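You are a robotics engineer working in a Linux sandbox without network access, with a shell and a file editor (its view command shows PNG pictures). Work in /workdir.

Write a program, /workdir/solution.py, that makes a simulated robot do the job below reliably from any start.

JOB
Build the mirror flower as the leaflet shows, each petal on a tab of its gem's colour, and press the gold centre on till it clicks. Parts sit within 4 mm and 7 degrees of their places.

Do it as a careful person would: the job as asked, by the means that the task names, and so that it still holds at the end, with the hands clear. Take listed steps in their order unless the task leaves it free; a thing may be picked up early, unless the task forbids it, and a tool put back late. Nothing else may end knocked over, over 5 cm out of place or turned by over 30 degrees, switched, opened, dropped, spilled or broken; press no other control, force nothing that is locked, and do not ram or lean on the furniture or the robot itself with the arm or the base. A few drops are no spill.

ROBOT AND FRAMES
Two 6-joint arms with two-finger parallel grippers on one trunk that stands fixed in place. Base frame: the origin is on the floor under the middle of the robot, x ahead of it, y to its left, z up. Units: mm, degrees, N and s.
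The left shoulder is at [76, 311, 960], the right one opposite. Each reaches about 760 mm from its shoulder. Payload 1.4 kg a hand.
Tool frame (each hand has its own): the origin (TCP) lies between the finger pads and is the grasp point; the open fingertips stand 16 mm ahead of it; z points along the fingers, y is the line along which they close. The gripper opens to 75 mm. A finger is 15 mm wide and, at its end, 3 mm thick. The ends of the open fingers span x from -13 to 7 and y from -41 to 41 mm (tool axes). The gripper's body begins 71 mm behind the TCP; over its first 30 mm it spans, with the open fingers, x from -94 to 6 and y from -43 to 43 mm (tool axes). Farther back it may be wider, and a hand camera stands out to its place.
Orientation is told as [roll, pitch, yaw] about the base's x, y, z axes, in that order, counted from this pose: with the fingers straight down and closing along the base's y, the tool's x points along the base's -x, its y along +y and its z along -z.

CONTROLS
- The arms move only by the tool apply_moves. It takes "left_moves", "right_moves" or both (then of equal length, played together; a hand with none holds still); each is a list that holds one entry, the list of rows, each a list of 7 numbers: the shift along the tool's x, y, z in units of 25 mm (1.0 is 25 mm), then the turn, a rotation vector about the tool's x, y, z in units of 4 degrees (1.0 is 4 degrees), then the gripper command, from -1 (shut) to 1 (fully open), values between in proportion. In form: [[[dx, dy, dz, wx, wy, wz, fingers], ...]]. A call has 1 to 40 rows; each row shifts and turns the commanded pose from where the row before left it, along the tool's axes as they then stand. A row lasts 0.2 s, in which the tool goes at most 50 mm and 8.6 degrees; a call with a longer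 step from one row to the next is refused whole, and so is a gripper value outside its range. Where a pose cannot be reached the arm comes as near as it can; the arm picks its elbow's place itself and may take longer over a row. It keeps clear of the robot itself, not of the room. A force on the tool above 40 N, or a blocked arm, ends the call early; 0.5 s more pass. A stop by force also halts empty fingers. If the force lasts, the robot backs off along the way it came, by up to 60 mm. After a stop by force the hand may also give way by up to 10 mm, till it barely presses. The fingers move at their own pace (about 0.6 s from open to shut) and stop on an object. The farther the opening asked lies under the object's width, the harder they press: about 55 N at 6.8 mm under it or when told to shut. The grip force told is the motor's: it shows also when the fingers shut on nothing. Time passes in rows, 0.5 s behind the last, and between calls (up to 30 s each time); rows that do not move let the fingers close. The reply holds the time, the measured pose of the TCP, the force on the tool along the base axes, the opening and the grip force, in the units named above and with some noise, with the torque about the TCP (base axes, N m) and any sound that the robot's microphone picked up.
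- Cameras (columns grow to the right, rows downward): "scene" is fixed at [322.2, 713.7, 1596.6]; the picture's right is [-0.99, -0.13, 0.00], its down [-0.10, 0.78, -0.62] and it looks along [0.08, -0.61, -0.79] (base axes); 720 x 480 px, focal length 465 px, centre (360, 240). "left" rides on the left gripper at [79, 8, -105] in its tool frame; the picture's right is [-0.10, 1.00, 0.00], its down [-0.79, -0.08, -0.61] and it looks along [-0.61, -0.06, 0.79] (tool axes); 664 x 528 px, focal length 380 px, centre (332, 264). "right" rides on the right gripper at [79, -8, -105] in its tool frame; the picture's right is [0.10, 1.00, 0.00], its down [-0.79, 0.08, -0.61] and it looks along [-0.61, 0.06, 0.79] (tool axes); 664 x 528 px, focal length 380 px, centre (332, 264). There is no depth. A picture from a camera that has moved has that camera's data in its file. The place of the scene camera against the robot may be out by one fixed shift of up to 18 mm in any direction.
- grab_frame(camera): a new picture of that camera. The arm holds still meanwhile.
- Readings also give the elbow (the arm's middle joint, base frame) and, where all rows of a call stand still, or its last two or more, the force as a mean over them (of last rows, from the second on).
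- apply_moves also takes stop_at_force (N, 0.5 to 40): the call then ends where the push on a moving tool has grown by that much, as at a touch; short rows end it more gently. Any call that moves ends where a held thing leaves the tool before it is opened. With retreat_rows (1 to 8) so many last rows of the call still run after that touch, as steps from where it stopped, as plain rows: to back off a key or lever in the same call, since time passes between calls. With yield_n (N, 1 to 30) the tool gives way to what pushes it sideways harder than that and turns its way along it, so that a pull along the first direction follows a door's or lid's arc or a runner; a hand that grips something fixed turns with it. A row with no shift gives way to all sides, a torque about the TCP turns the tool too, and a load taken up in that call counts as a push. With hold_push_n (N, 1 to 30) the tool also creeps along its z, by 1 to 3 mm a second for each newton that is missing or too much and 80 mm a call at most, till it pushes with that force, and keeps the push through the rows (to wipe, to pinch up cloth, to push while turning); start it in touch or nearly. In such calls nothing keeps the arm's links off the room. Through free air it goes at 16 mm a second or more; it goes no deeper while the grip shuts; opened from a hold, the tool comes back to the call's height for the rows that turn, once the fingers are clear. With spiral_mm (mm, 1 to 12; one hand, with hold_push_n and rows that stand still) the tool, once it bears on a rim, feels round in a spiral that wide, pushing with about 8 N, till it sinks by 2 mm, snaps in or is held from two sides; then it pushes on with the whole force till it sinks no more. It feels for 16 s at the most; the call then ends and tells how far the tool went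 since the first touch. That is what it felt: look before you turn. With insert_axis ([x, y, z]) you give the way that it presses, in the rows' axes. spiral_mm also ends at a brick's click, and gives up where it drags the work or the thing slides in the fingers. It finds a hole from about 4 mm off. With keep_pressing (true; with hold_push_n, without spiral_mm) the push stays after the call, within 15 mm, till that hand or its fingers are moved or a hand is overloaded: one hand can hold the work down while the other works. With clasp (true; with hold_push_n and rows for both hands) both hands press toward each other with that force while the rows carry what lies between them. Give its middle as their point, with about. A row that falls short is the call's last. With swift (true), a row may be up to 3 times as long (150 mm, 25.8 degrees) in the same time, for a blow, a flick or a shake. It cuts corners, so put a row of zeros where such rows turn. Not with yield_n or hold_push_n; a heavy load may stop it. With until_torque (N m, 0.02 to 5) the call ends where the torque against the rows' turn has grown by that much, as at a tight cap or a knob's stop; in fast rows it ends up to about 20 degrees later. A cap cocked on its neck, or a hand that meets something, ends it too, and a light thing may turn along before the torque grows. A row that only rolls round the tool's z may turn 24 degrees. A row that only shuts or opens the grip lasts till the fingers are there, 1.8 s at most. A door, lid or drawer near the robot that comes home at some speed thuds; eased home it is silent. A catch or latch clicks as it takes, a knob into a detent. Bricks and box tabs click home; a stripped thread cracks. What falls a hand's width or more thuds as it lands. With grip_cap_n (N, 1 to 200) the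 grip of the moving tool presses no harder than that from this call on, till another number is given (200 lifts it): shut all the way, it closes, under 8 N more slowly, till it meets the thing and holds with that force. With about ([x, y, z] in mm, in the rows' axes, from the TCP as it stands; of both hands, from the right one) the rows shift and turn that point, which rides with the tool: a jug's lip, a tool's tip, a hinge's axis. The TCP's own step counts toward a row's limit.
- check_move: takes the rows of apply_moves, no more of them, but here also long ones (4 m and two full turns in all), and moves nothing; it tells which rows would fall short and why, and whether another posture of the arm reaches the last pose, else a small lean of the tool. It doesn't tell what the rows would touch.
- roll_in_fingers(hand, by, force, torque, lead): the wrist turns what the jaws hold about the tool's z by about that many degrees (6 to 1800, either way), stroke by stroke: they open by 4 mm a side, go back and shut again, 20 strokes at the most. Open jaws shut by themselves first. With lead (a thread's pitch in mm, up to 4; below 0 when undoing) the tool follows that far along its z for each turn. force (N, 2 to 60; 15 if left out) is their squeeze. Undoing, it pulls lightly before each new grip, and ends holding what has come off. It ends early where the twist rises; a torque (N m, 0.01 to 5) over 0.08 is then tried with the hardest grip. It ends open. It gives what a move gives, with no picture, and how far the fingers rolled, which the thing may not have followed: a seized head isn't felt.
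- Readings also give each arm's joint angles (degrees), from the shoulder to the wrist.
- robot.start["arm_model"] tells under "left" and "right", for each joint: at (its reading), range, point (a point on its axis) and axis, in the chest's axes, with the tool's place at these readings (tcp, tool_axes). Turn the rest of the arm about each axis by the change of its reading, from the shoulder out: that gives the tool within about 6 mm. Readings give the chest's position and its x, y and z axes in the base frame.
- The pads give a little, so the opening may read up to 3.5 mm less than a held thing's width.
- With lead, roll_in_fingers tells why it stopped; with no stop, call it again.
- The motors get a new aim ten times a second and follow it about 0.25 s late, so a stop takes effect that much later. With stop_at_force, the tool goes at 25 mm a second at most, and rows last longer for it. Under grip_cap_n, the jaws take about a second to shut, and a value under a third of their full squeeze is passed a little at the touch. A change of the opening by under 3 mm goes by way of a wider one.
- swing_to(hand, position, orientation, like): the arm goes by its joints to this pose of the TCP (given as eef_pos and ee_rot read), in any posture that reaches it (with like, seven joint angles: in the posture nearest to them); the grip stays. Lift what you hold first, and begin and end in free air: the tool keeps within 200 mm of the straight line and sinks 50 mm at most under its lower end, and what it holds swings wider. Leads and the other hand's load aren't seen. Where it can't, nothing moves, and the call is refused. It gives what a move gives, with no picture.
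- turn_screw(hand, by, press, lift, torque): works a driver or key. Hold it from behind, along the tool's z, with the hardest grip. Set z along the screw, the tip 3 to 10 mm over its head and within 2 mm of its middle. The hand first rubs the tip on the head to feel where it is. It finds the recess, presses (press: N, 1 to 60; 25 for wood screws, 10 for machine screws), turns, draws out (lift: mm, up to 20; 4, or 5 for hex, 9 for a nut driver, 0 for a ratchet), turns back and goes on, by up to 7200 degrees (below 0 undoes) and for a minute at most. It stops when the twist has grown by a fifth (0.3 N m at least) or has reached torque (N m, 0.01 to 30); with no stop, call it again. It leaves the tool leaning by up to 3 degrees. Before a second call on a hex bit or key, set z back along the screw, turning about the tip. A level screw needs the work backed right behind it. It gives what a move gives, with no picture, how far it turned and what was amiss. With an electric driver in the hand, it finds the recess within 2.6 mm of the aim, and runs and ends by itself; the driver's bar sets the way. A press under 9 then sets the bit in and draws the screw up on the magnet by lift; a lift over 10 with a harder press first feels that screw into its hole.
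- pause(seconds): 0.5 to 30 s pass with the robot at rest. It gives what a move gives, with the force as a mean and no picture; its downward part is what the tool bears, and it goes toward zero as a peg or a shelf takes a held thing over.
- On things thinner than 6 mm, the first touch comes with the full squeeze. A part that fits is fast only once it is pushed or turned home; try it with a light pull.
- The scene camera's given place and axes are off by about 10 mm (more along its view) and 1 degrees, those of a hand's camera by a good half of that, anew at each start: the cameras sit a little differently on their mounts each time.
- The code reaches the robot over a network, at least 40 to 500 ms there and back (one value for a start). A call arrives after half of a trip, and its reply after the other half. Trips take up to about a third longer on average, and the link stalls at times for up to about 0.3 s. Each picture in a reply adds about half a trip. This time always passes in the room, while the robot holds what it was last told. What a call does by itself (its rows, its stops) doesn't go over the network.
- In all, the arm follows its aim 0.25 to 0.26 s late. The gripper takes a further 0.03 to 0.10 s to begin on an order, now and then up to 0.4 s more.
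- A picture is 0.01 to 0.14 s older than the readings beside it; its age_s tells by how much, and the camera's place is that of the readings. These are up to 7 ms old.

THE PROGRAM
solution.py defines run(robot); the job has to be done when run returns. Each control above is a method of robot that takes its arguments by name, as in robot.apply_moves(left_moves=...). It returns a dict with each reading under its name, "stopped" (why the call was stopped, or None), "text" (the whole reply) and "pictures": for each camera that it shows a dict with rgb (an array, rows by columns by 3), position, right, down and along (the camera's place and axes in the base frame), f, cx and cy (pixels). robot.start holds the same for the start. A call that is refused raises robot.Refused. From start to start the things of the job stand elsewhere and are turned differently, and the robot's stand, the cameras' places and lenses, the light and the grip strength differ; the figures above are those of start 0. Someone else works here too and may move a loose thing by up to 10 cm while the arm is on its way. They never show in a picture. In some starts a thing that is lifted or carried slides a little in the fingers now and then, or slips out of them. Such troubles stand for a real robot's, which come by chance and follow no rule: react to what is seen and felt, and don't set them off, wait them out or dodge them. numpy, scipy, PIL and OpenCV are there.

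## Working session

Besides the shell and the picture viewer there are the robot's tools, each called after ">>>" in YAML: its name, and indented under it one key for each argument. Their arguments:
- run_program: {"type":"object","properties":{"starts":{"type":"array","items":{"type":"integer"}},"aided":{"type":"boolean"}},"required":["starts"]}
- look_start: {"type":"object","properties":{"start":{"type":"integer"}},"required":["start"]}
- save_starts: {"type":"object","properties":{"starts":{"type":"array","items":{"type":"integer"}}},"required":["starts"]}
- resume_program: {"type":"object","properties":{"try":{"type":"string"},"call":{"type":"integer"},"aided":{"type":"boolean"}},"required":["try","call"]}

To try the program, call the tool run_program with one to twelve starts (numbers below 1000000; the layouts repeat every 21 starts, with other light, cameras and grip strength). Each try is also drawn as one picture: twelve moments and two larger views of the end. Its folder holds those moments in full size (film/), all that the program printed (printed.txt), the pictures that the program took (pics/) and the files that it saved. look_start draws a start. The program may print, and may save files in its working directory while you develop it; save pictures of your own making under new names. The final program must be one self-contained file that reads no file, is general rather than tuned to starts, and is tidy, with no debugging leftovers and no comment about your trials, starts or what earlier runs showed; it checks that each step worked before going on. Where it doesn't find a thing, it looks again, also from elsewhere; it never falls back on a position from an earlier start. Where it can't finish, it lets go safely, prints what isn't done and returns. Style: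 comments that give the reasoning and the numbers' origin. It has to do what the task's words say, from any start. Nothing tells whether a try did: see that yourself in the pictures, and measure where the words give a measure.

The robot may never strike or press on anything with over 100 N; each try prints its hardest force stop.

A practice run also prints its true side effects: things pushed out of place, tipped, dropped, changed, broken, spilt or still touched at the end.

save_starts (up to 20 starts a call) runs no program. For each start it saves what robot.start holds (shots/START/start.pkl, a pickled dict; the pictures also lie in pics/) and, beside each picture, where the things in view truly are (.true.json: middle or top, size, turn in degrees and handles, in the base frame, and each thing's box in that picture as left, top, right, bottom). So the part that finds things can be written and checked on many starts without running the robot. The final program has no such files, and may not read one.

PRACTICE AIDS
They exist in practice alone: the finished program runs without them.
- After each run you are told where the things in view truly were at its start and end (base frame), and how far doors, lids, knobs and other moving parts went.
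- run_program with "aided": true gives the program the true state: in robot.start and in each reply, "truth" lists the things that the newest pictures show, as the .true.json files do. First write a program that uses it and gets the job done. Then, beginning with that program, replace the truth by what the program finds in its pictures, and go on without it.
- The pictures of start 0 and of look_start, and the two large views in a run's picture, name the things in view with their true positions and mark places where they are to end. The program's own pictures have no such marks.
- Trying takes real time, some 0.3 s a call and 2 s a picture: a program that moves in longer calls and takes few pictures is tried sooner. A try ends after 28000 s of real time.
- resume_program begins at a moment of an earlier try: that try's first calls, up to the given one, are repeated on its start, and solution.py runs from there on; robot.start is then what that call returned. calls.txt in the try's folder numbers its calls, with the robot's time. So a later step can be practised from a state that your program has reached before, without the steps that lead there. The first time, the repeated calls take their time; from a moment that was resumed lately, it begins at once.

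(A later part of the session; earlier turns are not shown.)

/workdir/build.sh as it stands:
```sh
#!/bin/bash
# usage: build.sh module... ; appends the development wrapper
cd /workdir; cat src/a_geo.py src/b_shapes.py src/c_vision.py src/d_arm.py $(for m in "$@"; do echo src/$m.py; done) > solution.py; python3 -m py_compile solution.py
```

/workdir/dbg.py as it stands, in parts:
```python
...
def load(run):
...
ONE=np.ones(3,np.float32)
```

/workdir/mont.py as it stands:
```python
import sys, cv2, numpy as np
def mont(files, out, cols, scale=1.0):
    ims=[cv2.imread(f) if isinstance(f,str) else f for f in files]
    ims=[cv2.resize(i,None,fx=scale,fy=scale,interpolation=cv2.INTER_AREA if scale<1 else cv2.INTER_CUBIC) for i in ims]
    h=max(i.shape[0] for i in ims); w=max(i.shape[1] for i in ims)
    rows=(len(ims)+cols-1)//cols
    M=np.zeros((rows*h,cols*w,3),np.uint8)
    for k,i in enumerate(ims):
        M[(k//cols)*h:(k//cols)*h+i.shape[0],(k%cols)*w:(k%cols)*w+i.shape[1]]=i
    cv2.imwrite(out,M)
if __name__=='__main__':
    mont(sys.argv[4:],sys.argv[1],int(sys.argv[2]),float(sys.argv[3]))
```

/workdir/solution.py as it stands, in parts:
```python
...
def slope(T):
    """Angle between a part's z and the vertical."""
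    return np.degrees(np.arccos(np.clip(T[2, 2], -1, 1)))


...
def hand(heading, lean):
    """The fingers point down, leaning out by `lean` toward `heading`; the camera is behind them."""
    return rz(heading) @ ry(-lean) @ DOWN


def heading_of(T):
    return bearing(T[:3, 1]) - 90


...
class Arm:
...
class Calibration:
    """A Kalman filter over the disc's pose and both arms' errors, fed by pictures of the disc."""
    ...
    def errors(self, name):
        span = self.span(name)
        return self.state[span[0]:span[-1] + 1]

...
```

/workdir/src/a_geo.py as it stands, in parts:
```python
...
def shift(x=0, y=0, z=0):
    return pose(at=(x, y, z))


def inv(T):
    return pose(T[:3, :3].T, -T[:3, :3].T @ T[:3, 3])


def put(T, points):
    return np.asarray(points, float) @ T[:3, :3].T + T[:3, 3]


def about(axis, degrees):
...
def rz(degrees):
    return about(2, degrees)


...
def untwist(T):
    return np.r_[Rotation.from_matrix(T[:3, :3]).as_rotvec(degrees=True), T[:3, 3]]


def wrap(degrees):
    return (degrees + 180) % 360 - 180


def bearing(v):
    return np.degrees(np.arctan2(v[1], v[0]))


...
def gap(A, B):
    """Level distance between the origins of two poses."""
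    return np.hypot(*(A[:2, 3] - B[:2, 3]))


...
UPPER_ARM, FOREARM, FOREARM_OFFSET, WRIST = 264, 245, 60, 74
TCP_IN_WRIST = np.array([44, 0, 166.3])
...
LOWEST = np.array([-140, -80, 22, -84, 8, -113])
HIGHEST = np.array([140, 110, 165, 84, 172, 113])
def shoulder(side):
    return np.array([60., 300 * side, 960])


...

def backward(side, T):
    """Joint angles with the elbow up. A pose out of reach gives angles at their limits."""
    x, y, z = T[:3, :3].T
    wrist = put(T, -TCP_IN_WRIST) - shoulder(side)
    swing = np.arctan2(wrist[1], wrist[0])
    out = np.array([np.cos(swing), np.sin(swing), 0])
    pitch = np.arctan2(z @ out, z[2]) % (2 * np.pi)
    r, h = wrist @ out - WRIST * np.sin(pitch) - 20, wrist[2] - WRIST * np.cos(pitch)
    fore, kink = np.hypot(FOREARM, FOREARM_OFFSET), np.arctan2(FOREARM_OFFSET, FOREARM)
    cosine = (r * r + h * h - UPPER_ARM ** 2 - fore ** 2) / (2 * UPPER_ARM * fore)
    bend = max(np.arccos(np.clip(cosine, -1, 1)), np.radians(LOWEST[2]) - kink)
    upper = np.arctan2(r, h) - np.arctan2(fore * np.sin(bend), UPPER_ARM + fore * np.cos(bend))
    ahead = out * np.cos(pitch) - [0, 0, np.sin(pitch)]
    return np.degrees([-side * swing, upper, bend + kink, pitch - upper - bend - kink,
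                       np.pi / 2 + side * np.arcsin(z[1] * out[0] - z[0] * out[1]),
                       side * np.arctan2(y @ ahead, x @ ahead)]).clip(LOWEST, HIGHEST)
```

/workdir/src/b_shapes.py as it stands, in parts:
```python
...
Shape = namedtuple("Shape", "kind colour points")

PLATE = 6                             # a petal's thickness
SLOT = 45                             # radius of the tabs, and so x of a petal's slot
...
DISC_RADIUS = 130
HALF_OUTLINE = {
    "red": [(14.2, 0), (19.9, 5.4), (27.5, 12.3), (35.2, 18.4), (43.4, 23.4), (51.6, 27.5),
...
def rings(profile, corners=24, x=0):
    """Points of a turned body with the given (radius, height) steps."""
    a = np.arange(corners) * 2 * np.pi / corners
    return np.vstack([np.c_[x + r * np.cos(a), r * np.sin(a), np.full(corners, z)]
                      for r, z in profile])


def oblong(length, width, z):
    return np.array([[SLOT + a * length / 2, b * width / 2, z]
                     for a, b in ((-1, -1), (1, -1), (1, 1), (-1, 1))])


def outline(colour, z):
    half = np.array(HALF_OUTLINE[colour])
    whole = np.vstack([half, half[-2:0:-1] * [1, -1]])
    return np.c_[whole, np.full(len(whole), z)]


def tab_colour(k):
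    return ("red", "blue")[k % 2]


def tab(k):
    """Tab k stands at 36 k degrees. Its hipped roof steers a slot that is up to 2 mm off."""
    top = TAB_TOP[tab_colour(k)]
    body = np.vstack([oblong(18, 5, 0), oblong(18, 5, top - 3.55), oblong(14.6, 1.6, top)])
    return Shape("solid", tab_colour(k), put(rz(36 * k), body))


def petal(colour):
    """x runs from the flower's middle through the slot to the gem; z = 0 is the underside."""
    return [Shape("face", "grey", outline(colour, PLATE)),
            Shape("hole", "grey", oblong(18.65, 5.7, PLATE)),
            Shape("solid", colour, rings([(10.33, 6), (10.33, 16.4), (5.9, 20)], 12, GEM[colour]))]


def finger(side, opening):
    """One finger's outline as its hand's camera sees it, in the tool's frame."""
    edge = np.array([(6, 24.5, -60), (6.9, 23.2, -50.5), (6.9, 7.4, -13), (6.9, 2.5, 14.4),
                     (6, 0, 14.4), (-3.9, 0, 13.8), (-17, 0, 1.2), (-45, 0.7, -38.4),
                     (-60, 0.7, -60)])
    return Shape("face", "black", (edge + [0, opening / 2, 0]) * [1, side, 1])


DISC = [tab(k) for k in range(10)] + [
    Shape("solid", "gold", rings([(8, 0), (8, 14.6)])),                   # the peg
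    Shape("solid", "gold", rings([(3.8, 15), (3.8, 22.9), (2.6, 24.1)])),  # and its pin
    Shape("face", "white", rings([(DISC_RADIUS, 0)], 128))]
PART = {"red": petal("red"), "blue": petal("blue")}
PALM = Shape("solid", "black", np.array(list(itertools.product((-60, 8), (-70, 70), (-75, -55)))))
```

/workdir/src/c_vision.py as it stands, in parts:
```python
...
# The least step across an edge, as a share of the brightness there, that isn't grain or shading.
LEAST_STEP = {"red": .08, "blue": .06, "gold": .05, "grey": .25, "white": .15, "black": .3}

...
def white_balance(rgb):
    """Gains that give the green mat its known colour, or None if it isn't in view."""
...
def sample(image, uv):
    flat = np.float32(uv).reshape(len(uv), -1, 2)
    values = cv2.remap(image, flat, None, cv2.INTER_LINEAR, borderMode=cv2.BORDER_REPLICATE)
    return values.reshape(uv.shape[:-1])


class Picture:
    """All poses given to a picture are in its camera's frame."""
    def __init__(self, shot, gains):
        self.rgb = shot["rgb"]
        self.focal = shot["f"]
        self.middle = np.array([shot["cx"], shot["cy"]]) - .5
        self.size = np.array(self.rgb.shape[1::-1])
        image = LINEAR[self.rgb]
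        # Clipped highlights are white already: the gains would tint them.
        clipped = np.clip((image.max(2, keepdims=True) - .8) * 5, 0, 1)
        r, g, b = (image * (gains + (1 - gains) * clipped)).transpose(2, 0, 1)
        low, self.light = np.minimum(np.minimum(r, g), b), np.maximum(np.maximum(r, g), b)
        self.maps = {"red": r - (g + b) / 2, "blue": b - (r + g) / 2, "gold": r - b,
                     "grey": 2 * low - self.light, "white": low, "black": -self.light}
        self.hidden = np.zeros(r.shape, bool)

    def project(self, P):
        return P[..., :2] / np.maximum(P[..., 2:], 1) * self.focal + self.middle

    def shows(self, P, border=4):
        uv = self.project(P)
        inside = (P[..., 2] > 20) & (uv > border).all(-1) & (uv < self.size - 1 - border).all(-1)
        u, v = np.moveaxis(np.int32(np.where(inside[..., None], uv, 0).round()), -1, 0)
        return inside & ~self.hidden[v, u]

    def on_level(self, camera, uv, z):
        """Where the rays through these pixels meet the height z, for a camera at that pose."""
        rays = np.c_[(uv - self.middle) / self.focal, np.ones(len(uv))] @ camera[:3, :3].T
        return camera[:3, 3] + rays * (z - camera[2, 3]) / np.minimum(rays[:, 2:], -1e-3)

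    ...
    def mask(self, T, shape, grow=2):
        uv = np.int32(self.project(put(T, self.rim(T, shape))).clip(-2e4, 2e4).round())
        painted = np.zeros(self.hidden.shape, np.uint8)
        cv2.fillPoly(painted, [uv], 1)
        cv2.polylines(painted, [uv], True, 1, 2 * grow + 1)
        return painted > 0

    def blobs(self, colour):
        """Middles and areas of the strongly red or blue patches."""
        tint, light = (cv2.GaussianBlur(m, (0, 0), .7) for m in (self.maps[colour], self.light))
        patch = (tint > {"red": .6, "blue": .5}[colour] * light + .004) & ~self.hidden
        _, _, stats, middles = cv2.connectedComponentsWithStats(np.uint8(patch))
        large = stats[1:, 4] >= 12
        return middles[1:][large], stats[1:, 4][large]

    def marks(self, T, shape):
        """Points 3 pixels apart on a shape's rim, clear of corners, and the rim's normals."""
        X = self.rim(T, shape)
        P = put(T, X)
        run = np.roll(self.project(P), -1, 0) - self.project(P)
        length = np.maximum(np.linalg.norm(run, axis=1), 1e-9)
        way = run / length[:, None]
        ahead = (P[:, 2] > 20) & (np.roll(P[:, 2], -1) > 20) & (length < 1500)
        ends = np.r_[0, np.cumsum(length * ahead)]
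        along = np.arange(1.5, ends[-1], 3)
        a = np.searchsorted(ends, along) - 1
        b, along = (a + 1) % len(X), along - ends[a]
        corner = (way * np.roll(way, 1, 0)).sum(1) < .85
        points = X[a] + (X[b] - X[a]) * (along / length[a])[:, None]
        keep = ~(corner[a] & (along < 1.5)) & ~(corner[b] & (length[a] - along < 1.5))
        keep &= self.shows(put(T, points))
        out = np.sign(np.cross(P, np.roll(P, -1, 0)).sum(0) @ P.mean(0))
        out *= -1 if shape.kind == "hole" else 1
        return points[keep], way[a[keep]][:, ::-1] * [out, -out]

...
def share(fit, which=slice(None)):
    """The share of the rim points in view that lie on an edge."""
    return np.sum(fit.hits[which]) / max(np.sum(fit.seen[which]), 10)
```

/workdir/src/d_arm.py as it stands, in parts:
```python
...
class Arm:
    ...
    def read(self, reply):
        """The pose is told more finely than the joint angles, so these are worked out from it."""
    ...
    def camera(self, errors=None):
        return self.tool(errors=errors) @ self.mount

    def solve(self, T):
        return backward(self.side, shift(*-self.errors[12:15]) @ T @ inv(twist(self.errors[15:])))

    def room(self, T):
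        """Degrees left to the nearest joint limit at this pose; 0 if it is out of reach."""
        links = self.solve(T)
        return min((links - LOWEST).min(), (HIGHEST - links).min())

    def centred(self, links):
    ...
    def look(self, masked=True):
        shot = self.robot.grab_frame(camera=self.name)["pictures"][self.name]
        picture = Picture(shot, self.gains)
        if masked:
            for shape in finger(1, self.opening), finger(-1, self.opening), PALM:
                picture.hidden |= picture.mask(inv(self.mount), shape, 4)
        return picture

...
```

View /workdir/v/t.png

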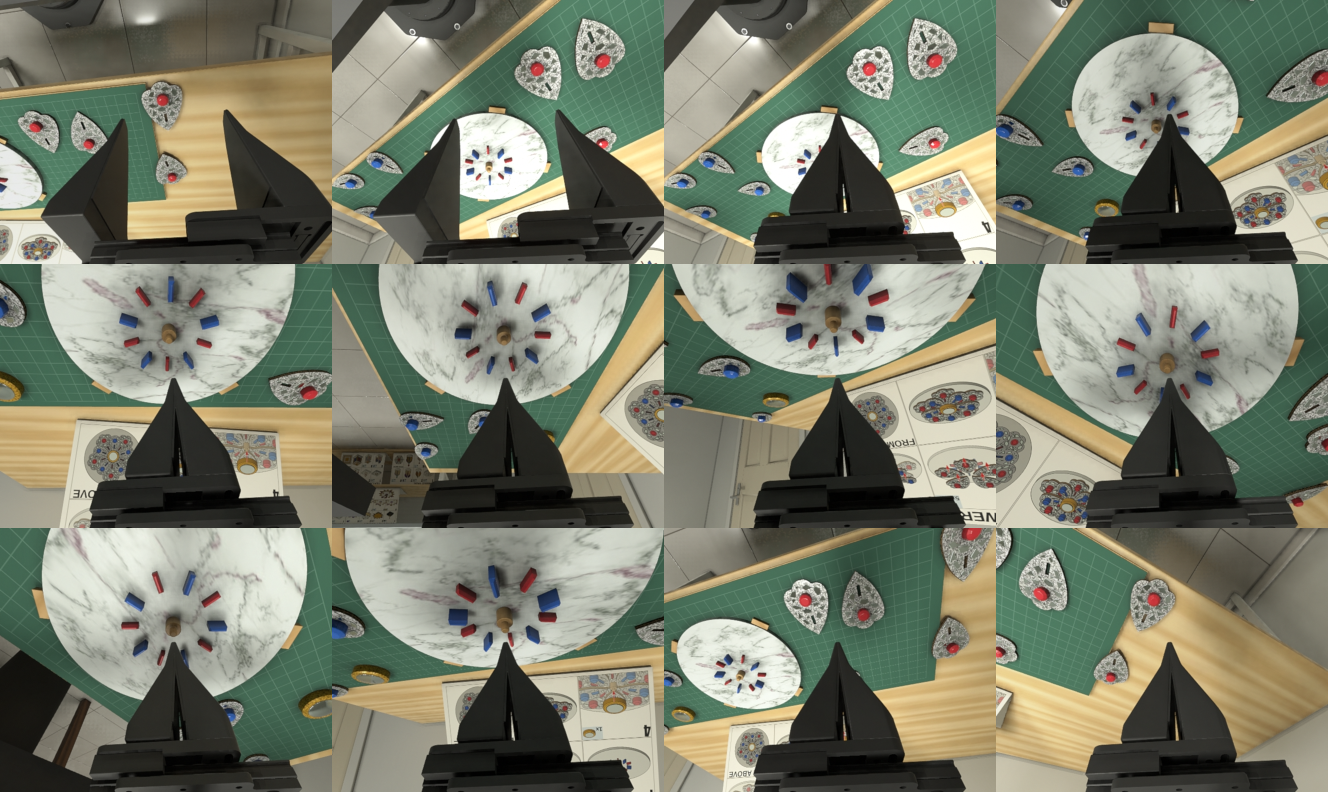

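```bash
cd /workdir; cp -r src old/src_x1; python3 - <<'E'
import re
def sub(f,a,b):
    s=open(f).read(); assert s.count(a)==1,(f,a,s.count(a)); open(f,'w').write(s.replace(a,b))
f='src/a_geo.py'
s=open(f).read()
i=s.index('def backward')
s=s[:i]+'''def backward(side, T):
    """Joint angles with the elbow up, for one pose or an array of them. A pose out of reach
    gives angles at their limits."""
    x, y, z, at = (np.moveaxis(T[..., :3, n], -1, 0) for n in range(4))
    wrist = ((at - TCP_IN_WRIST[0] * x - TCP_IN_WRIST[2] * z).T - shoulder(side)).T
    swing = np.arctan2(wrist[1], wrist[0])
    c, s = np.cos(swing), np.sin(swing)
    pitch = np.arctan2(z[0] * c + z[1] * s, z[2]) % (2 * np.pi)
    r = np.hypot(wrist[0], wrist[1]) - WRIST * np.sin(pitch) - 20
    h = wrist[2] - WRIST * np.cos(pitch)
    fore, kink = np.hypot(FOREARM, FOREARM_OFFSET), np.arctan2(FOREARM_OFFSET, FOREARM)
    cosine = (r * r + h * h - UPPER_ARM ** 2 - fore ** 2) / (2 * UPPER_ARM * fore)
    bend = np.maximum(np.arccos(np.clip(cosine, -1, 1)), np.radians(LOWEST[2]) - kink)
    upper = np.arctan2(r, h) - np.arctan2(fore * np.sin(bend), UPPER_ARM + fore * np.cos(bend))
    ahead = np.array([c * np.cos(pitch), s * np.cos(pitch), -np.sin(pitch)])
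    angles = [-side * swing, upper, bend + kink, pitch - upper - bend - kink,
              np.pi / 2 + side * np.arcsin(np.clip(z[1] * c - z[0] * s, -1, 1)),
              side * np.arctan2((y * ahead).sum(0), (x * ahead).sum(0))]
    return np.degrees(np.stack(angles, -1)).clip(LOWEST, HIGHEST)


'''
s=s.replace('''def put(T, points):
    return np.asarray(points, float) @ T[:3, :3].T + T[:3, 3]
''','''def put(T, points):
    """Carry points by one pose, or one point by an array of poses."""
    return np.asarray(points, float) @ np.swapaxes(T[..., :3, :3], -1, -2) + T[..., :3, 3]
''')
open(f,'w').write(s)

f='src/b_shapes.py'
s=open(f).read()
i=s.index('PLATE = 6'); j=s.index('HALF_OUTLINE')
s=s[:i]+'''# The three kinds of part go by their colour, and are listed in the leaflet's order.
NAME = {"red": "large petal", "blue": "small petal", "gold": "gold centre"}
KIND_OF = ["red", "blue"] * 5 + ["gold"]   # seat k is the tab at 36 k degrees; the last is the peg
PLATE = 6                                  # a petal's thickness
SLOT = 45                                  # radius of the tabs, and so x of a petal's slot
# Heights above the disc: the top of the tab or peg, and the underside of the seated part.
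POST = {"red": 11, "blue": 18, "gold": 24.1}
SEAT = {"red": 0, "blue": PLATE, "gold": 15}
# In a part's own frame: its hole, and the knob by which it is held (a petal's gem).
HOLE = {"red": (SLOT, 0, 0), "blue": (SLOT, 0, 0), "gold": (0, 0, 0)}
KNOB = {"red": (85.8, 0, 14), "blue": (71.8, 0, 14), "gold": (0, 0, 7)}
KNOB_WIDTH = {"red": 20, "blue": 20, "gold": 54}
MAT, TABLE = -10, -18                      # their tops against the disc's
MAT_REACH = np.array([[-177, -420], [153, 420]])   # the mat's corners, from the disc's middle
DISC_RADIUS = 130
'''+s[j:]
i=s.index('def tab_colour'); j=s.index('def finger')
s=s[:i]+'''def tab(k):
    """Its hipped roof steers a slot that is up to 2 mm off."""
    top = POST[KIND_OF[k]]
    body = np.vstack([oblong(18, 5, 0), oblong(18, 5, top - 3.55), oblong(14.6, 1.6, top)])
    return Shape("solid", KIND_OF[k], put(rz(36 * k), body))


def petal(colour):
    """x runs from the flower's middle through the slot to the gem; z = 0 is the underside."""
    gem = rings([(10.33, 6), (10.33, 16.4), (5.9, 20)], 12, KNOB[colour][0])
    return [Shape("solid", colour, gem), Shape("face", "grey", outline(colour, PLATE)),
            Shape("hole", "grey", oblong(18.65, 5.7, PLATE))]


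'''+s[j:]
i=s.index('DISC = [')
s=s[:i]+'''DISC = [tab(k) for k in range(10)] + [
    Shape("solid", "wood", rings([(8, 0), (8, 14.6)])),                    # the peg
    Shape("solid", "wood", rings([(3.8, 15), (3.8, 22.9), (2.6, 24.1)])),  # and its pin
    Shape("face", "white", rings([(DISC_RADIUS, 0)], 128))]
PART = {"red": petal("red"), "blue": petal("blue"),
        "gold": [Shape("solid", "gold", rings([(27, 0), (27, 11.5), (24.6, 14)], 48)),
                 Shape("hole", "gold", rings([(20, 14.7)], 48))]}          # its mirror
# What a part hides behind it.
BULK = {kind: [PART[kind][0]] + [Shape("solid", None, np.vstack([outline(kind, z)
                                                                  for z in (0, PLATE)]))
                                 for _ in range(kind != "gold")] for kind in NAME}
SEATS = [rz(36 * k) @ shift(z=SEAT[kind]) for k, kind in enumerate(KIND_OF)]
PALM = Shape("solid", "black", np.array(list(itertools.product((-60, 8), (-70, 70), (-75, -55)))))


'''
open(f,'w').write(s)

f='src/c_vision.py'
sub(f,'''LEAST_STEP = {"red": .08, "blue": .06, "gold": .05, "grey": .25, "white": .15, "black": .3}''',
'''LEAST_STEP = {"red": .08, "blue": .06, "gold": .3, "wood": .05, "grey": .25, "white": .15,
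              "black": .3}''')
sub(f,'''        r, g, b = (image * (gains + (1 - gains) * clipped)).transpose(2, 0, 1)
''','''        self.image = image * (gains + (1 - gains) * clipped)
        r, g, b = self.image.transpose(2, 0, 1)
''')
sub(f,'''        self.maps = {"red": r - (g + b) / 2, "blue": b - (r + g) / 2, "gold": r - b,
                     "grey": 2 * low - self.light, "white": low, "black": -self.light}''',
'''        self.maps = {"red": r - (g + b) / 2, "blue": b - (r + g) / 2, "gold": r - 4 * b,
                     "wood": r - b, "grey": 2 * low - self.light, "white": low,
                     "black": -self.light}''')
s=open(f).read()
i=s.index('    def blobs'); j=s.index('    def marks')
s=s[:i]+'''    def hide(self, T, shapes):
        for shape in shapes:
            self.hidden |= self.mask(T, shape, 4)

    def blobs(self, colour):
        """Middles and widths of the strongly red, blue or gold patches."""
        r, g, b = cv2.GaussianBlur(self.image, (0, 0), .7).transpose(2, 0, 1)
        patch = {"red": np.maximum(g, b) < .38 * r - .004, "blue": r + g < b - .008,
                 "gold": (b < .2 * r - .002) & (g > .38 * r)}[colour]
        stats = cv2.connectedComponentsWithStats(np.uint8(patch & ~self.hidden))[2][1:]
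        stats = stats[stats[:, 4] >= 12]
        return stats[:, :2] + (stats[:, 2:4] - 1) / 2, stats[:, 2:4].max(1)

'''+s[j:]
open(f,'w').write(s)

f='src/d_arm.py'
sub(f,'''        """Degrees left to the nearest joint limit at this pose; 0 if it is out of reach."""
        links = self.solve(T)
        return min((links - LOWEST).min(), (HIGHEST - links).min())
''','''        """Degrees left to the nearest joint limit at this pose; 0 if it is out of reach. The
        last degrees of stretching the elbow gain little reach, so they count for a third."""
        links = self.solve(T)
        return np.minimum((links - LOWEST) / [1, 1, 3, 1, 1, 1], HIGHEST - links).min(-1)
''')
sub(f,'''            for shape in finger(1, self.opening), finger(-1, self.opening), PALM:
                picture.hidden |= picture.mask(inv(self.mount), shape, 4)
''','''            picture.hide(inv(self.mount), [finger(1, self.opening), finger(-1, self.opening), PALM])
''')
s=open(f).read().rstrip('\n')+'\n\n\n'; open(f,'w').write(s)
s=open('src/c_vision.py').read().rstrip('\n')+'\n\n\n'; open('src/c_vision.py','w').write(s)
E
cat > src/e_bench.py <<'E'
# ---------------------------------------------------------------------------------------------
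# What lies where.
# ---------------------------------------------------------------------------------------------

Part = namedtuple("Part", "kind pose")


def knob(part):
    return put(part.pose, KNOB[part.kind])


def apart(kind, A, B):
    """The turn and the shift at its knob that take a part from one pose to the other."""
    C = shift(*KNOB[kind])
    return untwist(inv(A @ C) @ B @ C)


def spot_disc(picture, camera, known):
    """Fit the disc where the red and blue patches form its ring of tabs; None if they don't.
    The ring looks the same every 72 degrees: the turn nearest to the known one is taken."""
    spots = [picture.on_level(camera, picture.blobs(colour)[0], known[2, 3] + POST[colour] / 2)
             for colour in ("red", "blue")]
    if min(map(len, spots)) < 2:
        return None
    tabs = np.array([shape.points.mean(0) for shape in DISC[:10]])

    def matches(T):
        at = put(T, tabs)[:, None, :2]
        return sum(np.exp(-np.square(at[c::2] - spots[c][:, :2]).sum(2).min(1) / 50).sum()
                   for c in (0, 1))

    T = max((shift(*red[:2], known[2, 3]) @ rz(angle) @ shift(x=-SLOT)
             for red in spots[0] for angle in range(0, 360, 6)), key=matches)
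    if matches(T) < 3.5:
        return None
    T = T @ rz(72 * round(wrap(bearing(known[:, 0]) - bearing(T[:, 0])) / 72))
    fit = picture.fit(DISC, inv(camera) @ T, [3, 3, 3, 15, 15, 15], (16, 10, 6, 3, 2, 2))
    return fit if share(fit) > .55 else None


def turned_to_match(picture, camera, kind, at):
    """The level pose with the knob at this point in which a petal's outline best parts its
    glitter from the plainer things around it."""
    poses = [shift(*at) @ rz(angle) @ shift(*-np.array(KNOB[kind])) for angle in range(0, 360, 6)]
    if kind == "gold":
        return poses[0]
    rim = outline(kind, PLATE)
    bands = [rim.mean(0) + (rim - rim.mean(0)) * scale for scale in (.8, 1.25)]
    P = np.array([[put(inv(camera) @ T, band) for band in bands] for T in poses])
    glitter = ((sample(picture.glitter, picture.project(P)) - .5) * picture.shows(P)).sum(2)
    return poses[np.argmax(glitter[:, 0] - glitter[:, 1])]


def is_found(fit):
    """False sightings get a share of about 0.15 and true ones from 0.55 up."""
    return share(fit) > .45 and fit.hits.sum() > 35


class Bench:
    """The loose parts and the filled seats. The mat lies square to the robot, about the disc."""

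    def __init__(self, calibration):
        self.disc = calibration.disc
        self.loose, self.filled = [], set()

    def parts(self, kind):
        return [part for part in self.loose if part.kind == kind]

    def forget(self, part):
        self.loose = [other for other in self.loose if other is not part]

    def seated(self):
        return [Part(KIND_OF[k], self.disc() @ SEATS[k]) for k in self.filled]

    def free_seats(self, kind):
        return [k for k, other in enumerate(KIND_OF) if other == kind and k not in self.filled]

    def covers(self, also=()):
        """The plates that hide the foot of the tabs, in the disc's frame."""
        return [shape._replace(points=put(SEATS[k], shape.points))
                for k in self.filled.union(also) for shape in BULK[KIND_OF[k]]]

    def observe(self, picture, camera):
        """Bring the loose parts up to date with a picture; returns those that it shows well."""
        disc, shown = self.disc(), []
        for kind in NAME:
            known, missed = self.parts(kind), []
            fixed = [knob(part) for part in self.seated() if part.kind == kind]
            fixed += [put(disc, tab.points.mean(0)) for tab in DISC if tab.colour == kind]
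            for part in known:
                if picture.shows(put(inv(camera) @ part.pose, PART[kind][0].points)).all():
                    missed.append(part)
            for uv, width in zip(*picture.blobs(kind)):
                def on_ray(z):
                    return picture.on_level(camera, uv[None], z)[0]

                def off_ray(point):
                    return np.linalg.norm(np.cross(point - camera[:3, 3], ray))

                at = on_ray(disc[2, 3] + MAT + KNOB[kind][2])
                ray = (at - camera[:3, 3]) / np.linalg.norm(at - camera[:3, 3])
                size = width * put(inv(camera), at)[2] / picture.focal / KNOB_WIDTH[kind]
                old = min(known, key=lambda part: off_ray(knob(part)), default=None)
                old = old if old and off_ray(knob(old)) < 22 else None
                missed = [part for part in missed if part is not old]
                # The leaflet behind the mat has gems printed on it.
                if (not .6 < size < 1.8 or at[0] > disc[0, 3] + 260
                        or any(off_ray(point) < 8 for point in fixed)):
                    continue
                guesses = [shift(*on_ray(knob(old)[2]) - knob(old)) @ old.pose] if old else []
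                # A part that has fallen on the flower may lie at any height up to the tabs' tops.
                heights = (MAT, TABLE) if gap(shift(*at), disc) > 160 else (MAT, 3, 10, 18)
                guesses = itertools.chain(guesses, (
                    turned_to_match(picture, camera, kind, on_ray(disc[2, 3] + z + KNOB[kind][2]))
                    for z in heights))
                fit = self.best_fit(picture, camera, kind, guesses)
                if is_found(fit):
                    shown.append(Part(kind, camera @ fit.pose))
                    missed += [part for part in known
                               if np.linalg.norm(knob(part) - knob(shown[-1])) < 35]
            for part in missed:
                self.forget(part)
        self.loose += shown
        return shown

    @staticmethod
    def best_fit(picture, camera, kind, guesses):
        fits = []
        for guess in guesses:
            fits.append(picture.fit(PART[kind], inv(camera) @ guess, [5, 5, 6, 5, 5, 4],
                                    (12, 8, 5, 3, 2, 2), KNOB[kind]))
            if share(fits[-1]) > .8:
                break
        return max(fits, key=lambda fit: fit.hits.sum())


E
python3 - <<'E'
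f='/workdir/src/c_vision.py'
s=open(f).read()
s=s.replace('''        self.hidden = np.zeros(r.shape, bool)
''','''        # The petals are both grey and speckled; mat and table aren't grey, and marble is smooth.
        level = np.log(self.light + .02)
        speckle = cv2.blur(abs(level - cv2.blur(level, (5, 5))), (5, 5))
        grey = cv2.blur((self.maps["grey"] / (self.light + .02)).clip(-.1, .4), (3, 3))
        self.glitter = np.minimum(2 * grey + .2, speckle / .08)
        self.hidden = np.zeros(r.shape, bool)
''')
open(f,'w').write(s)
E
./build.sh e_bench
cat > t1.py <<'E'
exec(open('solution.py').read());exec(open('dbg.py').read())
import json
fs=sorted(glob.glob('runs/007_start0/pics/*.png'))
ims=[]
for f in [fs[i] for i in (3,12,13,24,40,62,80,95)]:
    rgb=np.ascontiguousarray(cv2.imread(f)[...,::-1]);g=white_balance(rgb)
    p=Picture(dict(rgb=rgb,f=380,cx=332,cy=264),ONE if g is None else g)
    ims+=[rgb[...,::-1],cv2.cvtColor(np.uint8(p.glitter.clip(0,1)*255),cv2.COLOR_GRAY2BGR)]
mont([cv2.resize(i,None,fx=.6,fy=.6,interpolation=cv2.INTER_AREA) for i in ims],'v/t.png',4)
E
python3 t1.py
```

```text
(no output)
```

View /workdir/v/t.png

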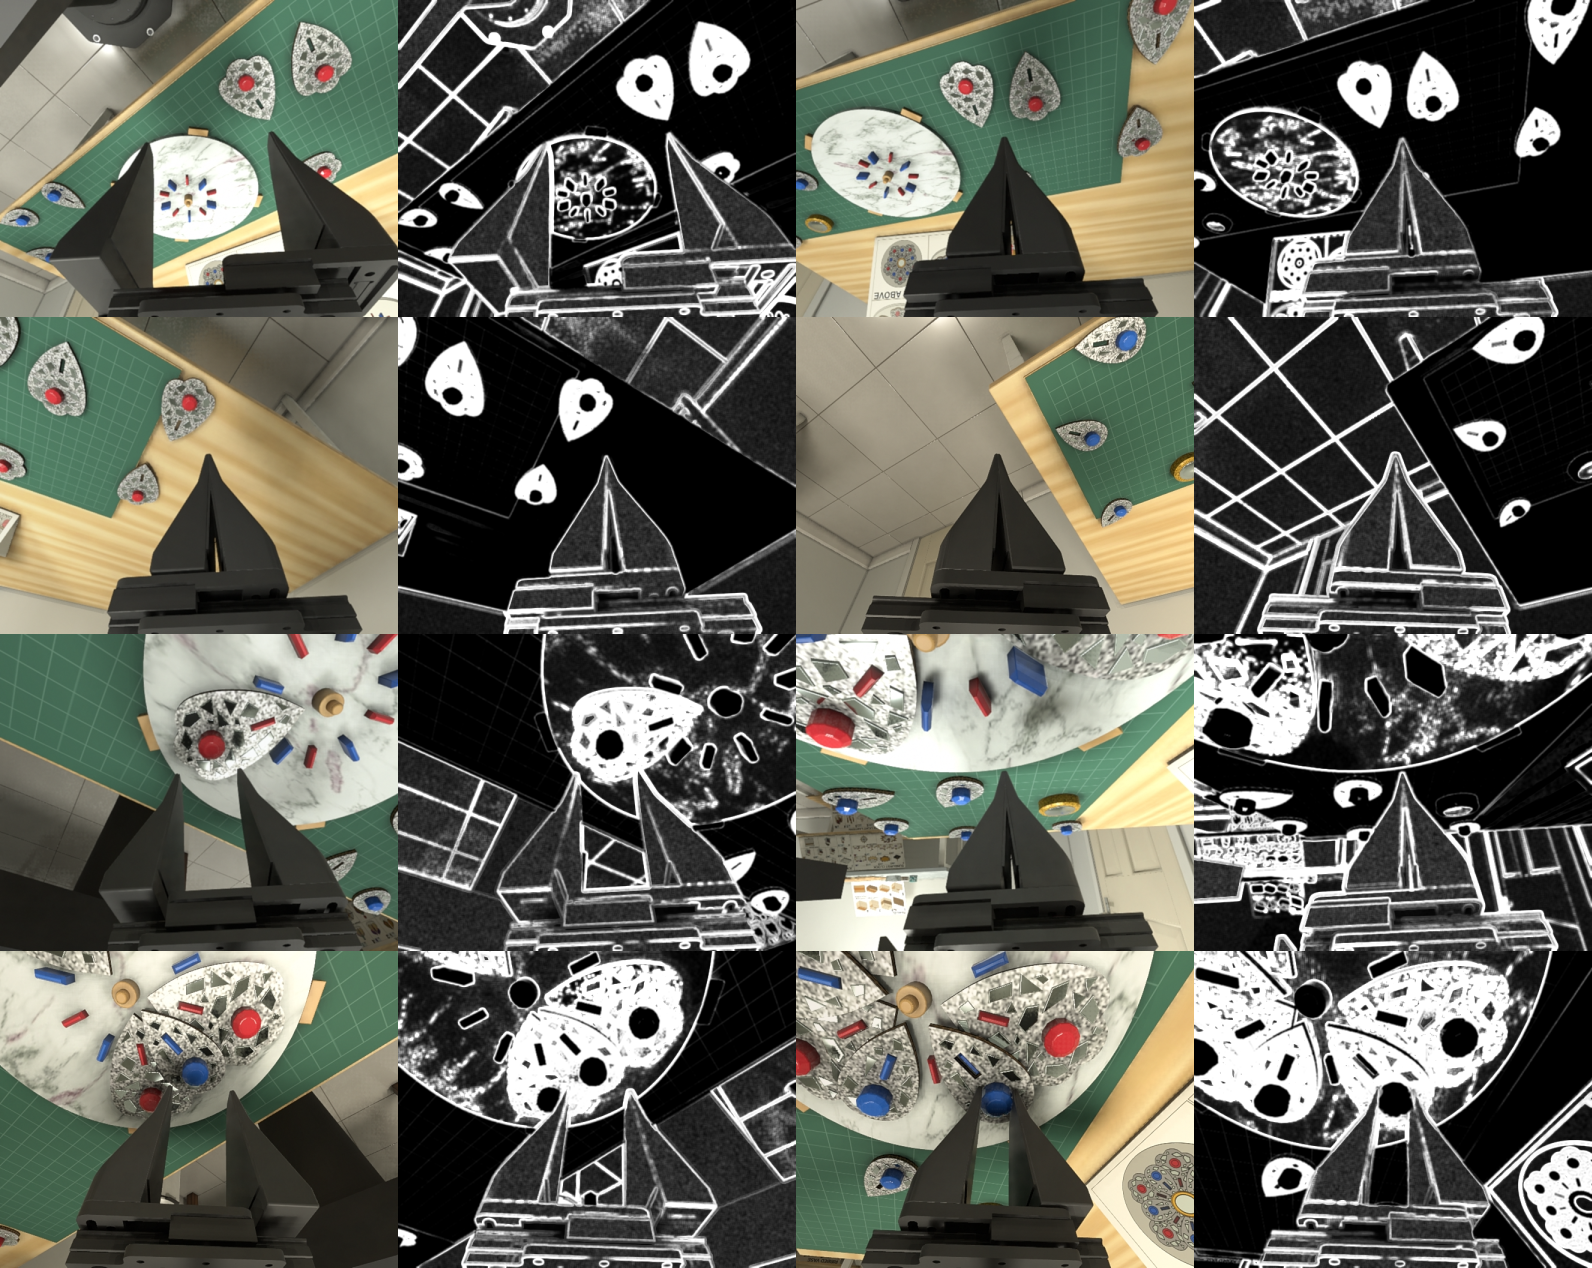

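```bash
cd /workdir; cat > src/f_plan.py <<'E'
# ---------------------------------------------------------------------------------------------
# Which hand takes which part where. A wrist turns by only 113 degrees each way, and a far place
# needs leaning fingers, so some parts are first set down on the mat and gripped anew.
# ---------------------------------------------------------------------------------------------

OPENING = {"red": 40, "blue": 40, "gold": 72}
# The fingertips' height on a held part: just clear of a petal's plate, and for the centre high
# enough to clear the blue tabs.
TIP_HEIGHT = {"red": PLATE + 1, "blue": PLATE + 1, "gold": 5}
PAD = np.array([1.5, 0, 10])                  # the point between the pads that meets the knob
TIPS = np.array([(6.9, 0, 14.4), (-3.9, 0, 13.8)])
TURNS = range(-165, 180, 30)                  # the pads lie on two of the gem's twelve flats
LEANS = (0, 10, 20, 30, 35, 40, 45, 50)
# The corners of the gripper's body and of the wrist's motor, in the tool's frame.
KNUCKLES = [(-94, -43, -71), (-94, 43, -71), (-130, -30, -166), (-130, 30, -166), (95, 0, -105)]

# `goal` is in the disc's frame, and `seat` is None for a spot on the mat.
Carry = namedtuple("Carry", "arm part grasp goal seat")


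def grasp(kind, turn, lean):
    """The tool's pose in the frame of the part that it holds."""
    T = hand(turn, lean)
    lowest = put(T, TIPS - PAD)[:, 2].min()
    return shift(KNOB[kind][0], 0, TIP_HEIGHT[kind] - lowest) @ T @ shift(*-PAD)


def footprint(kind):
    """Points on a part's rim."""
    return rings([(27, 0)], 12) if kind == "gold" else outline(kind, 0)[::3]


class Planner:
    def __init__(self, arms, bench):
        self.arms, self.bench = arms, bench

    def obstacles(self):
        """Upright cylinders: the middle of the top and the radius."""
        disc = self.bench.disc()
        posts = [(put(disc, (0, 0, 0)), DISC_RADIUS + 18),   # with the cleats that hold it
                 (put(disc, (0, 0, POST["gold"])), 8)]
        posts += [(put(disc @ rz(36 * k), (SLOT, 0, POST[KIND_OF[k]])), 9) for k in range(10)]
        for kind, T in self.bench.loose + self.bench.seated():
            posts.append((put(T, KNOB[kind]) + (0, 0, 6), KNOB_WIDTH[kind] / 2))
        return posts

    def strain(self, arm, kind, tools, least=3):
        """The cost of each of these tool poses: more near a joint's limit, endless where the arm
        has less room than `least` or the hand would touch something."""
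        middle, room = self.bench.disc()[:3, 3], arm.room(tools)
        cost = np.where(room >= least, np.maximum(15 - room, 0) / 25, np.inf)
        tools = tools[room >= least]
        # The camera is a cube of 24 mm behind its lens, and comes low when the fingers lean.
        camera = put(tools, put(arm.mount, (0, 0, -10))) - (0, 0, 17)
        probes = [(camera, 20)] + [(put(tools, (1.5, side * (OPENING[kind] / 2 + 2), 12)), 6)
                                   for side in (1, -1)]
        clear = camera[:, 2] > middle[2] + MAT + PLATE
        for (top, radius), (at, size) in itertools.product(self.obstacles(), probes):
            clear &= (np.hypot(*(at - top)[:, :2].T) > radius + size) | (at[:, 2] > top[2])
        # The leaflet stands behind the middle of the mat and leans back by 20 degrees.
        for knuckle in KNUCKLES:
            x, y, z = (put(tools, knuckle) - middle).T
            clear &= (x < MAT_REACH[1, 0] + .36 * (z - TABLE)) | (abs(y - 55) > 300)
        cost[room >= least] += np.where(clear, 0, np.inf)
        return cost

    def spots(self, kind):
        """Poses in which such a part would lie on the mat, 20 mm or more from everything else."""
        disc, rim = self.bench.disc(), footprint(kind)
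        turned = [rz(a) @ shift(x=-KNOB[kind][0]) for a in range(0, 360, 30)]
        places = [shift(*disc[:3, 3] + (x, y, MAT))
                  for x in range(-140, 100, 35) for y in range(-360, 361, 40)]
        poses = (np.array(places)[:, None] @ np.array(turned)).reshape(-1, 4, 4)
        rims = np.stack([put(poses, point)[:, :2] for point in rim], 1)
        local = rims - disc[:2, 3]
        free = ((local > MAT_REACH[0] + 8) & (local < MAT_REACH[1] - 8)).all((1, 2))
        free &= np.linalg.norm(local, axis=2).min(1) > DISC_RADIUS + 18 + 15
        for other in self.bench.loose:
            taken = put(other.pose, footprint(other.kind))[:, :2]
            free[free] = np.linalg.norm(rims[free, :, None] - taken, axis=3).min((1, 2)) > 22
        return poses[free]

    def next_carry(self, kind):
        """The first step of the cheapest way to fill the free seats of a kind, or None."""
        parts, seats = self.bench.parts(kind), self.bench.free_seats(kind)
        disc, spots = self.bench.disc(), self.spots(kind)
        # The centre is round, so it may end at any turn.
        ends = np.array([[disc @ SEATS[k] @ rz(a) for a in range(0, 360 if kind == "gold" else 1, 30)]
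                         for k in seats])
        grips, costs, at_part, at_spot, at_end = [], [], [], [], []
        for arm in self.arms:
            G = np.array([grasp(kind, turn, lean) for turn in TURNS for lean in LEANS])
            grips += [(arm, T) for T in G]
            # The camera sees best with upright fingers and the slot before them.
            costs += [1 + (lean / 40) ** 4 + (kind != "gold") * (turn / 150) ** 4
                      for turn in TURNS for lean in LEANS]
            at_part.append(self.strain(arm, kind, np.array([p.pose for p in parts]) @ G[:, None]))
            at_spot.append(self.strain(arm, kind, spots @ G[:, None], least=10))
            at_end.append(self.strain(arm, kind, ends @ G[:, None, None]))
        at_part, at_spot, at_end = map(np.concatenate, (at_part, at_spot, at_end))
        costs = np.array(costs)[:, None]
        # For each grip and seat, the cost from holding the part to having it there, by way of
        # up to two spots. A lean matters more at the seat than on the mat.
        direct = at_end.min(2) + 2 * costs - 1
        onward = direct
        for _ in range(2):
            lying = (at_spot[:, :, None] + onward[:, None]).min(0)
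            staged = (at_spot + costs)[:, :, None] + lying
            onward = np.minimum(direct, staged.min(1, initial=np.inf))
        ways = at_part[:, :, None] + onward[:, None]
        totals = ways.min(0)
        pairs = [(p, s) for p, s in zip(*linear_sum_assignment(np.minimum(totals, 1e3)))
                 if np.isfinite(totals[p, s])]
        if not pairs:
            return None
        # The seat that needs the most lean goes first, while no gem is in the camera's way.
        p, s = max(pairs, key=lambda pair: (direct[:, pair[1]].min() > 3) * direct[:, pair[1]].min()
                   * 100 - totals[pair])
        g = ways[:, p, s].argmin()
        self.info = [totals[pair] for pair in pairs]
        if direct[g, s] <= onward[g, s]:
            goal, seat = ends[s, at_end[g, s].argmin()], seats[s]
        else:
            goal, seat = spots[staged[g, :, s].argmin()], None
        return Carry(grips[g][0], parts[p], grips[g][1], inv(disc) @ goal, seat)


E
./build.sh e_bench f_plan
cat > t_plan.py <<'E'
exec(open('solution.py').read());exec(open('dbg.py').read())
import json
class R: pass
DISCS={**{k:(467,0) for k in(0,8,19)},**{k:(467,50) for k in(1,3,9,11)},**{k:(467,-50) for k in(2,12,13,16,18)},**{k:(517,-100) for k in(4,7,10)},5:(517,50),6:(517,50),14:(617,-50),15:(467,-100),17:(417,0)}
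for n in map(int,sys.argv[1:]) if sys.argv[1:] else range(20):
    r=R();r.start=pickle.load(open(f'shots/{n}/start.pkl','rb'))
    cal=Calibration();cal.state[:4]=[*DISCS[n],758,0]
    arms=[Arm(r,k,cal.errors(k)) for k in('left','right')];b=Bench(cal);pl=Planner(arms,b)
    seen={}
    for f in glob.glob(f'shots/{n}/pics/*.true.json'):
        for t in json.load(open(f))['things']: seen[tuple(t['centre'])]=t
    for t in seen.values():
        k={'large':'red','small':'blue','gold':'gold'}.get(t['name'].split()[0])
        if k: b.loose.append(Part(k,shift(*t['centre'][:2],748)@rz(t['yaw']+90)@shift(x=-{'red':65.5,'blue':55.3,'gold':0}[k])))
    out=[];t0=time.time()
    for k in NAME:
        for it in range(20):
            if not b.parts(k): break
            c=pl.next_carry(k)
            if not c: out.append('NO '+k);break
            b.forget(c.part)
            lean=round(180-slope(c.grasp));turn=round(wrap(heading_of(c.grasp)))
            out.append(f"{c.arm.name[0].upper()}{'*' if c.seat is None else c.seat}({turn},{lean})")
            if c.seat is None: b.loose.append(Part(k,b.disc()@c.goal))
            else: b.filled.add(c.seat)
        out.append('|')
    print(n,DISCS[n],len(b.filled),' '.join(out),round(time.time()-t0,1))
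E
python3 t_plan.py
```

```text
0 (467, 0) 11 L6(15,10) L4(75,0) L2(-75,10) L8(15,30) L0(-45,30) | R7(45,0) R5(-45,0) R9(45,20) R3(-75,35) R*(-75,20) L1(-45,20) | R10(-75,20) | 4.4
1 (467, 50) 11 L2(-15,0) L4(-75,0) L6(75,10) L0(-15,20) L8(75,20) | R7(45,0) R5(-45,10) R3(-45,30) R9(45,30) R1(15,30) | R10(-165,20) | 3.0
2 (467, -50) 11 L2(-45,20) L4(75,10) L6(-15,0) R8(-15,0) L0(-45,30) | R5(-45,0) R7(45,0) R1(-15,20) R3(-105,35) R9(135,30) | R10(-75,0) | 3.3
3 (467, 50) 11 L2(-15,0) L4(-75,0) L6(75,10) L0(-15,20) L8(45,20) | R7(45,0) R5(-45,10) R9(45,20) R3(-45,30) R1(15,30) | R10(-105,20) | 3.4
4 (517, -100) 11 L4(-75,0) L2(-75,30) L6(75,30) R0(45,35) R8(135,10) | R3(-45,20) R5(-45,0) R7(45,0) R1(-15,30) R9(75,35) | R10(165,30) | 3.0
5 (517, 50) 11 L4(-75,0) L2(15,0) L6(75,10) L0(-15,30) L8(45,35) | R7(45,0) R9(45,30) R*(75,0) L1(-45,20) R5(-105,35) R*(-15,40) L3(-45,0) | R10(165,30) | 4.2
6 (517, 50) 11 L4(-75,0) L2(15,0) L6(75,10) L8(45,30) L0(-45,30) | R5(-45,0) R7(45,20) L1(-45,30) R*(-75,0) L3(-45,20) R9(75,35) | R10(165,30) | 3.5
7 (517, -100) 11 L4(75,0) L6(75,30) R0(45,35) L2(-105,30) R*(-45,20) R8(15,20) | R7(45,0) R3(-45,20) R5(-45,0) R1(-15,30) R9(75,35) | R10(-165,20) | 3.1
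8 (467, 0) 11 L2(-15,10) L6(15,10) L4(75,0) L0(-15,30) L8(45,30) | R5(-45,0) R9(45,20) R3(-45,20) R1(15,30) R*(-75,0) R7(45,0) | R10(105,20) | 3.5
9 (467, 50) 11 L2(-15,0) L4(-75,0) L6(75,10) L0(-15,20) L8(45,30) | L1(-45,20) R7(45,0) R5(-45,0) R3(-45,30) R9(45,30) | R10(-135,20) | 3.3
10 (517, -100) 11 L4(-75,0) L2(-75,30) L6(75,30) R*(-75,20) R8(-15,0) R0(45,35) | R7(45,0) R9(45,20) R1(-15,30) R5(-135,20) R*(-135,40) R3(-45,20) | R10(-165,20) | 3.2
11 (467, 50) 10 L2(-15,0) L6(75,10) L8(45,20) L4(-75,0) | R7(45,0) R5(-45,10) R9(45,20) R1(15,30) R3(-105,35) | L10(-75,20) | 3.3
12 (467, -50) 11 L4(75,0) L2(-45,20) R8(-15,0) L6(75,30) L0(-15,30) | R5(-45,0) R7(45,0) R1(15,30) R*(-75,0) R3(-15,20) R*(-75,0) R9(45,20) | R10(165,0) | 3.8
13 (467, -50) 11 L4(75,0) L2(-45,20) L6(45,20) R8(-15,0) L0(-15,30) | R7(45,0) R5(-45,0) R9(45,20) R*(-75,0) R1(-15,20) R3(-135,30) | R10(-165,20) | 3.8
14 (617, -50) 9 L2(-75,40) L6(105,35) L4(-135,30) R*(-165,40) R8(105,35) NO red | R9(45,45) R7(75,35) R3(-75,35) R5(-105,35) NO blue | R10(-45,30) | 2.7
15 (467, -100) 11 R8(-15,0) L2(-75,20) L4(75,20) R0(45,30) L6(105,30) | R3(15,0) R5(-45,0) R1(-15,20) R7(75,35) R9(105,35) | R10(-165,0) | 3.4
16 (467, -50) 11 L4(75,0) L2(-45,20) L6(45,20) R8(-15,0) L0(-45,30) | R7(45,0) R3(-15,20) R1(-15,20) R9(45,20) R*(-75,0) R5(-45,0) | R10(-105,30) | 3.9
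17 (417, 0) 11 L6(15,0) L4(75,0) L2(-75,10) L0(-15,20) L8(15,20) | R7(45,0) R9(-15,10) R3(-45,20) R*(-75,0) R5(-45,0) R*(75,0) L1(-15,20) | R10(-105,0) | 4.0
18 (467, -50) 11 L4(75,0) L2(-75,20) L6(45,20) R8(-15,0) L0(-45,30) | R1(-15,20) R9(-15,0) R*(-75,0) R5(-45,0) R*(75,10) L3(-45,0) R7(75,35) | R10(165,0) | 3.7
19 (467, 0) 11 L6(15,10) L4(-75,0) L2(-75,10) L8(45,30) L0(-45,30) | R5(-45,0) R9(45,20) R3(-45,20) R*(-75,0) R7(45,0) R*(135,30) L1(-45,20) | R10(-135,20) | 4.3
```

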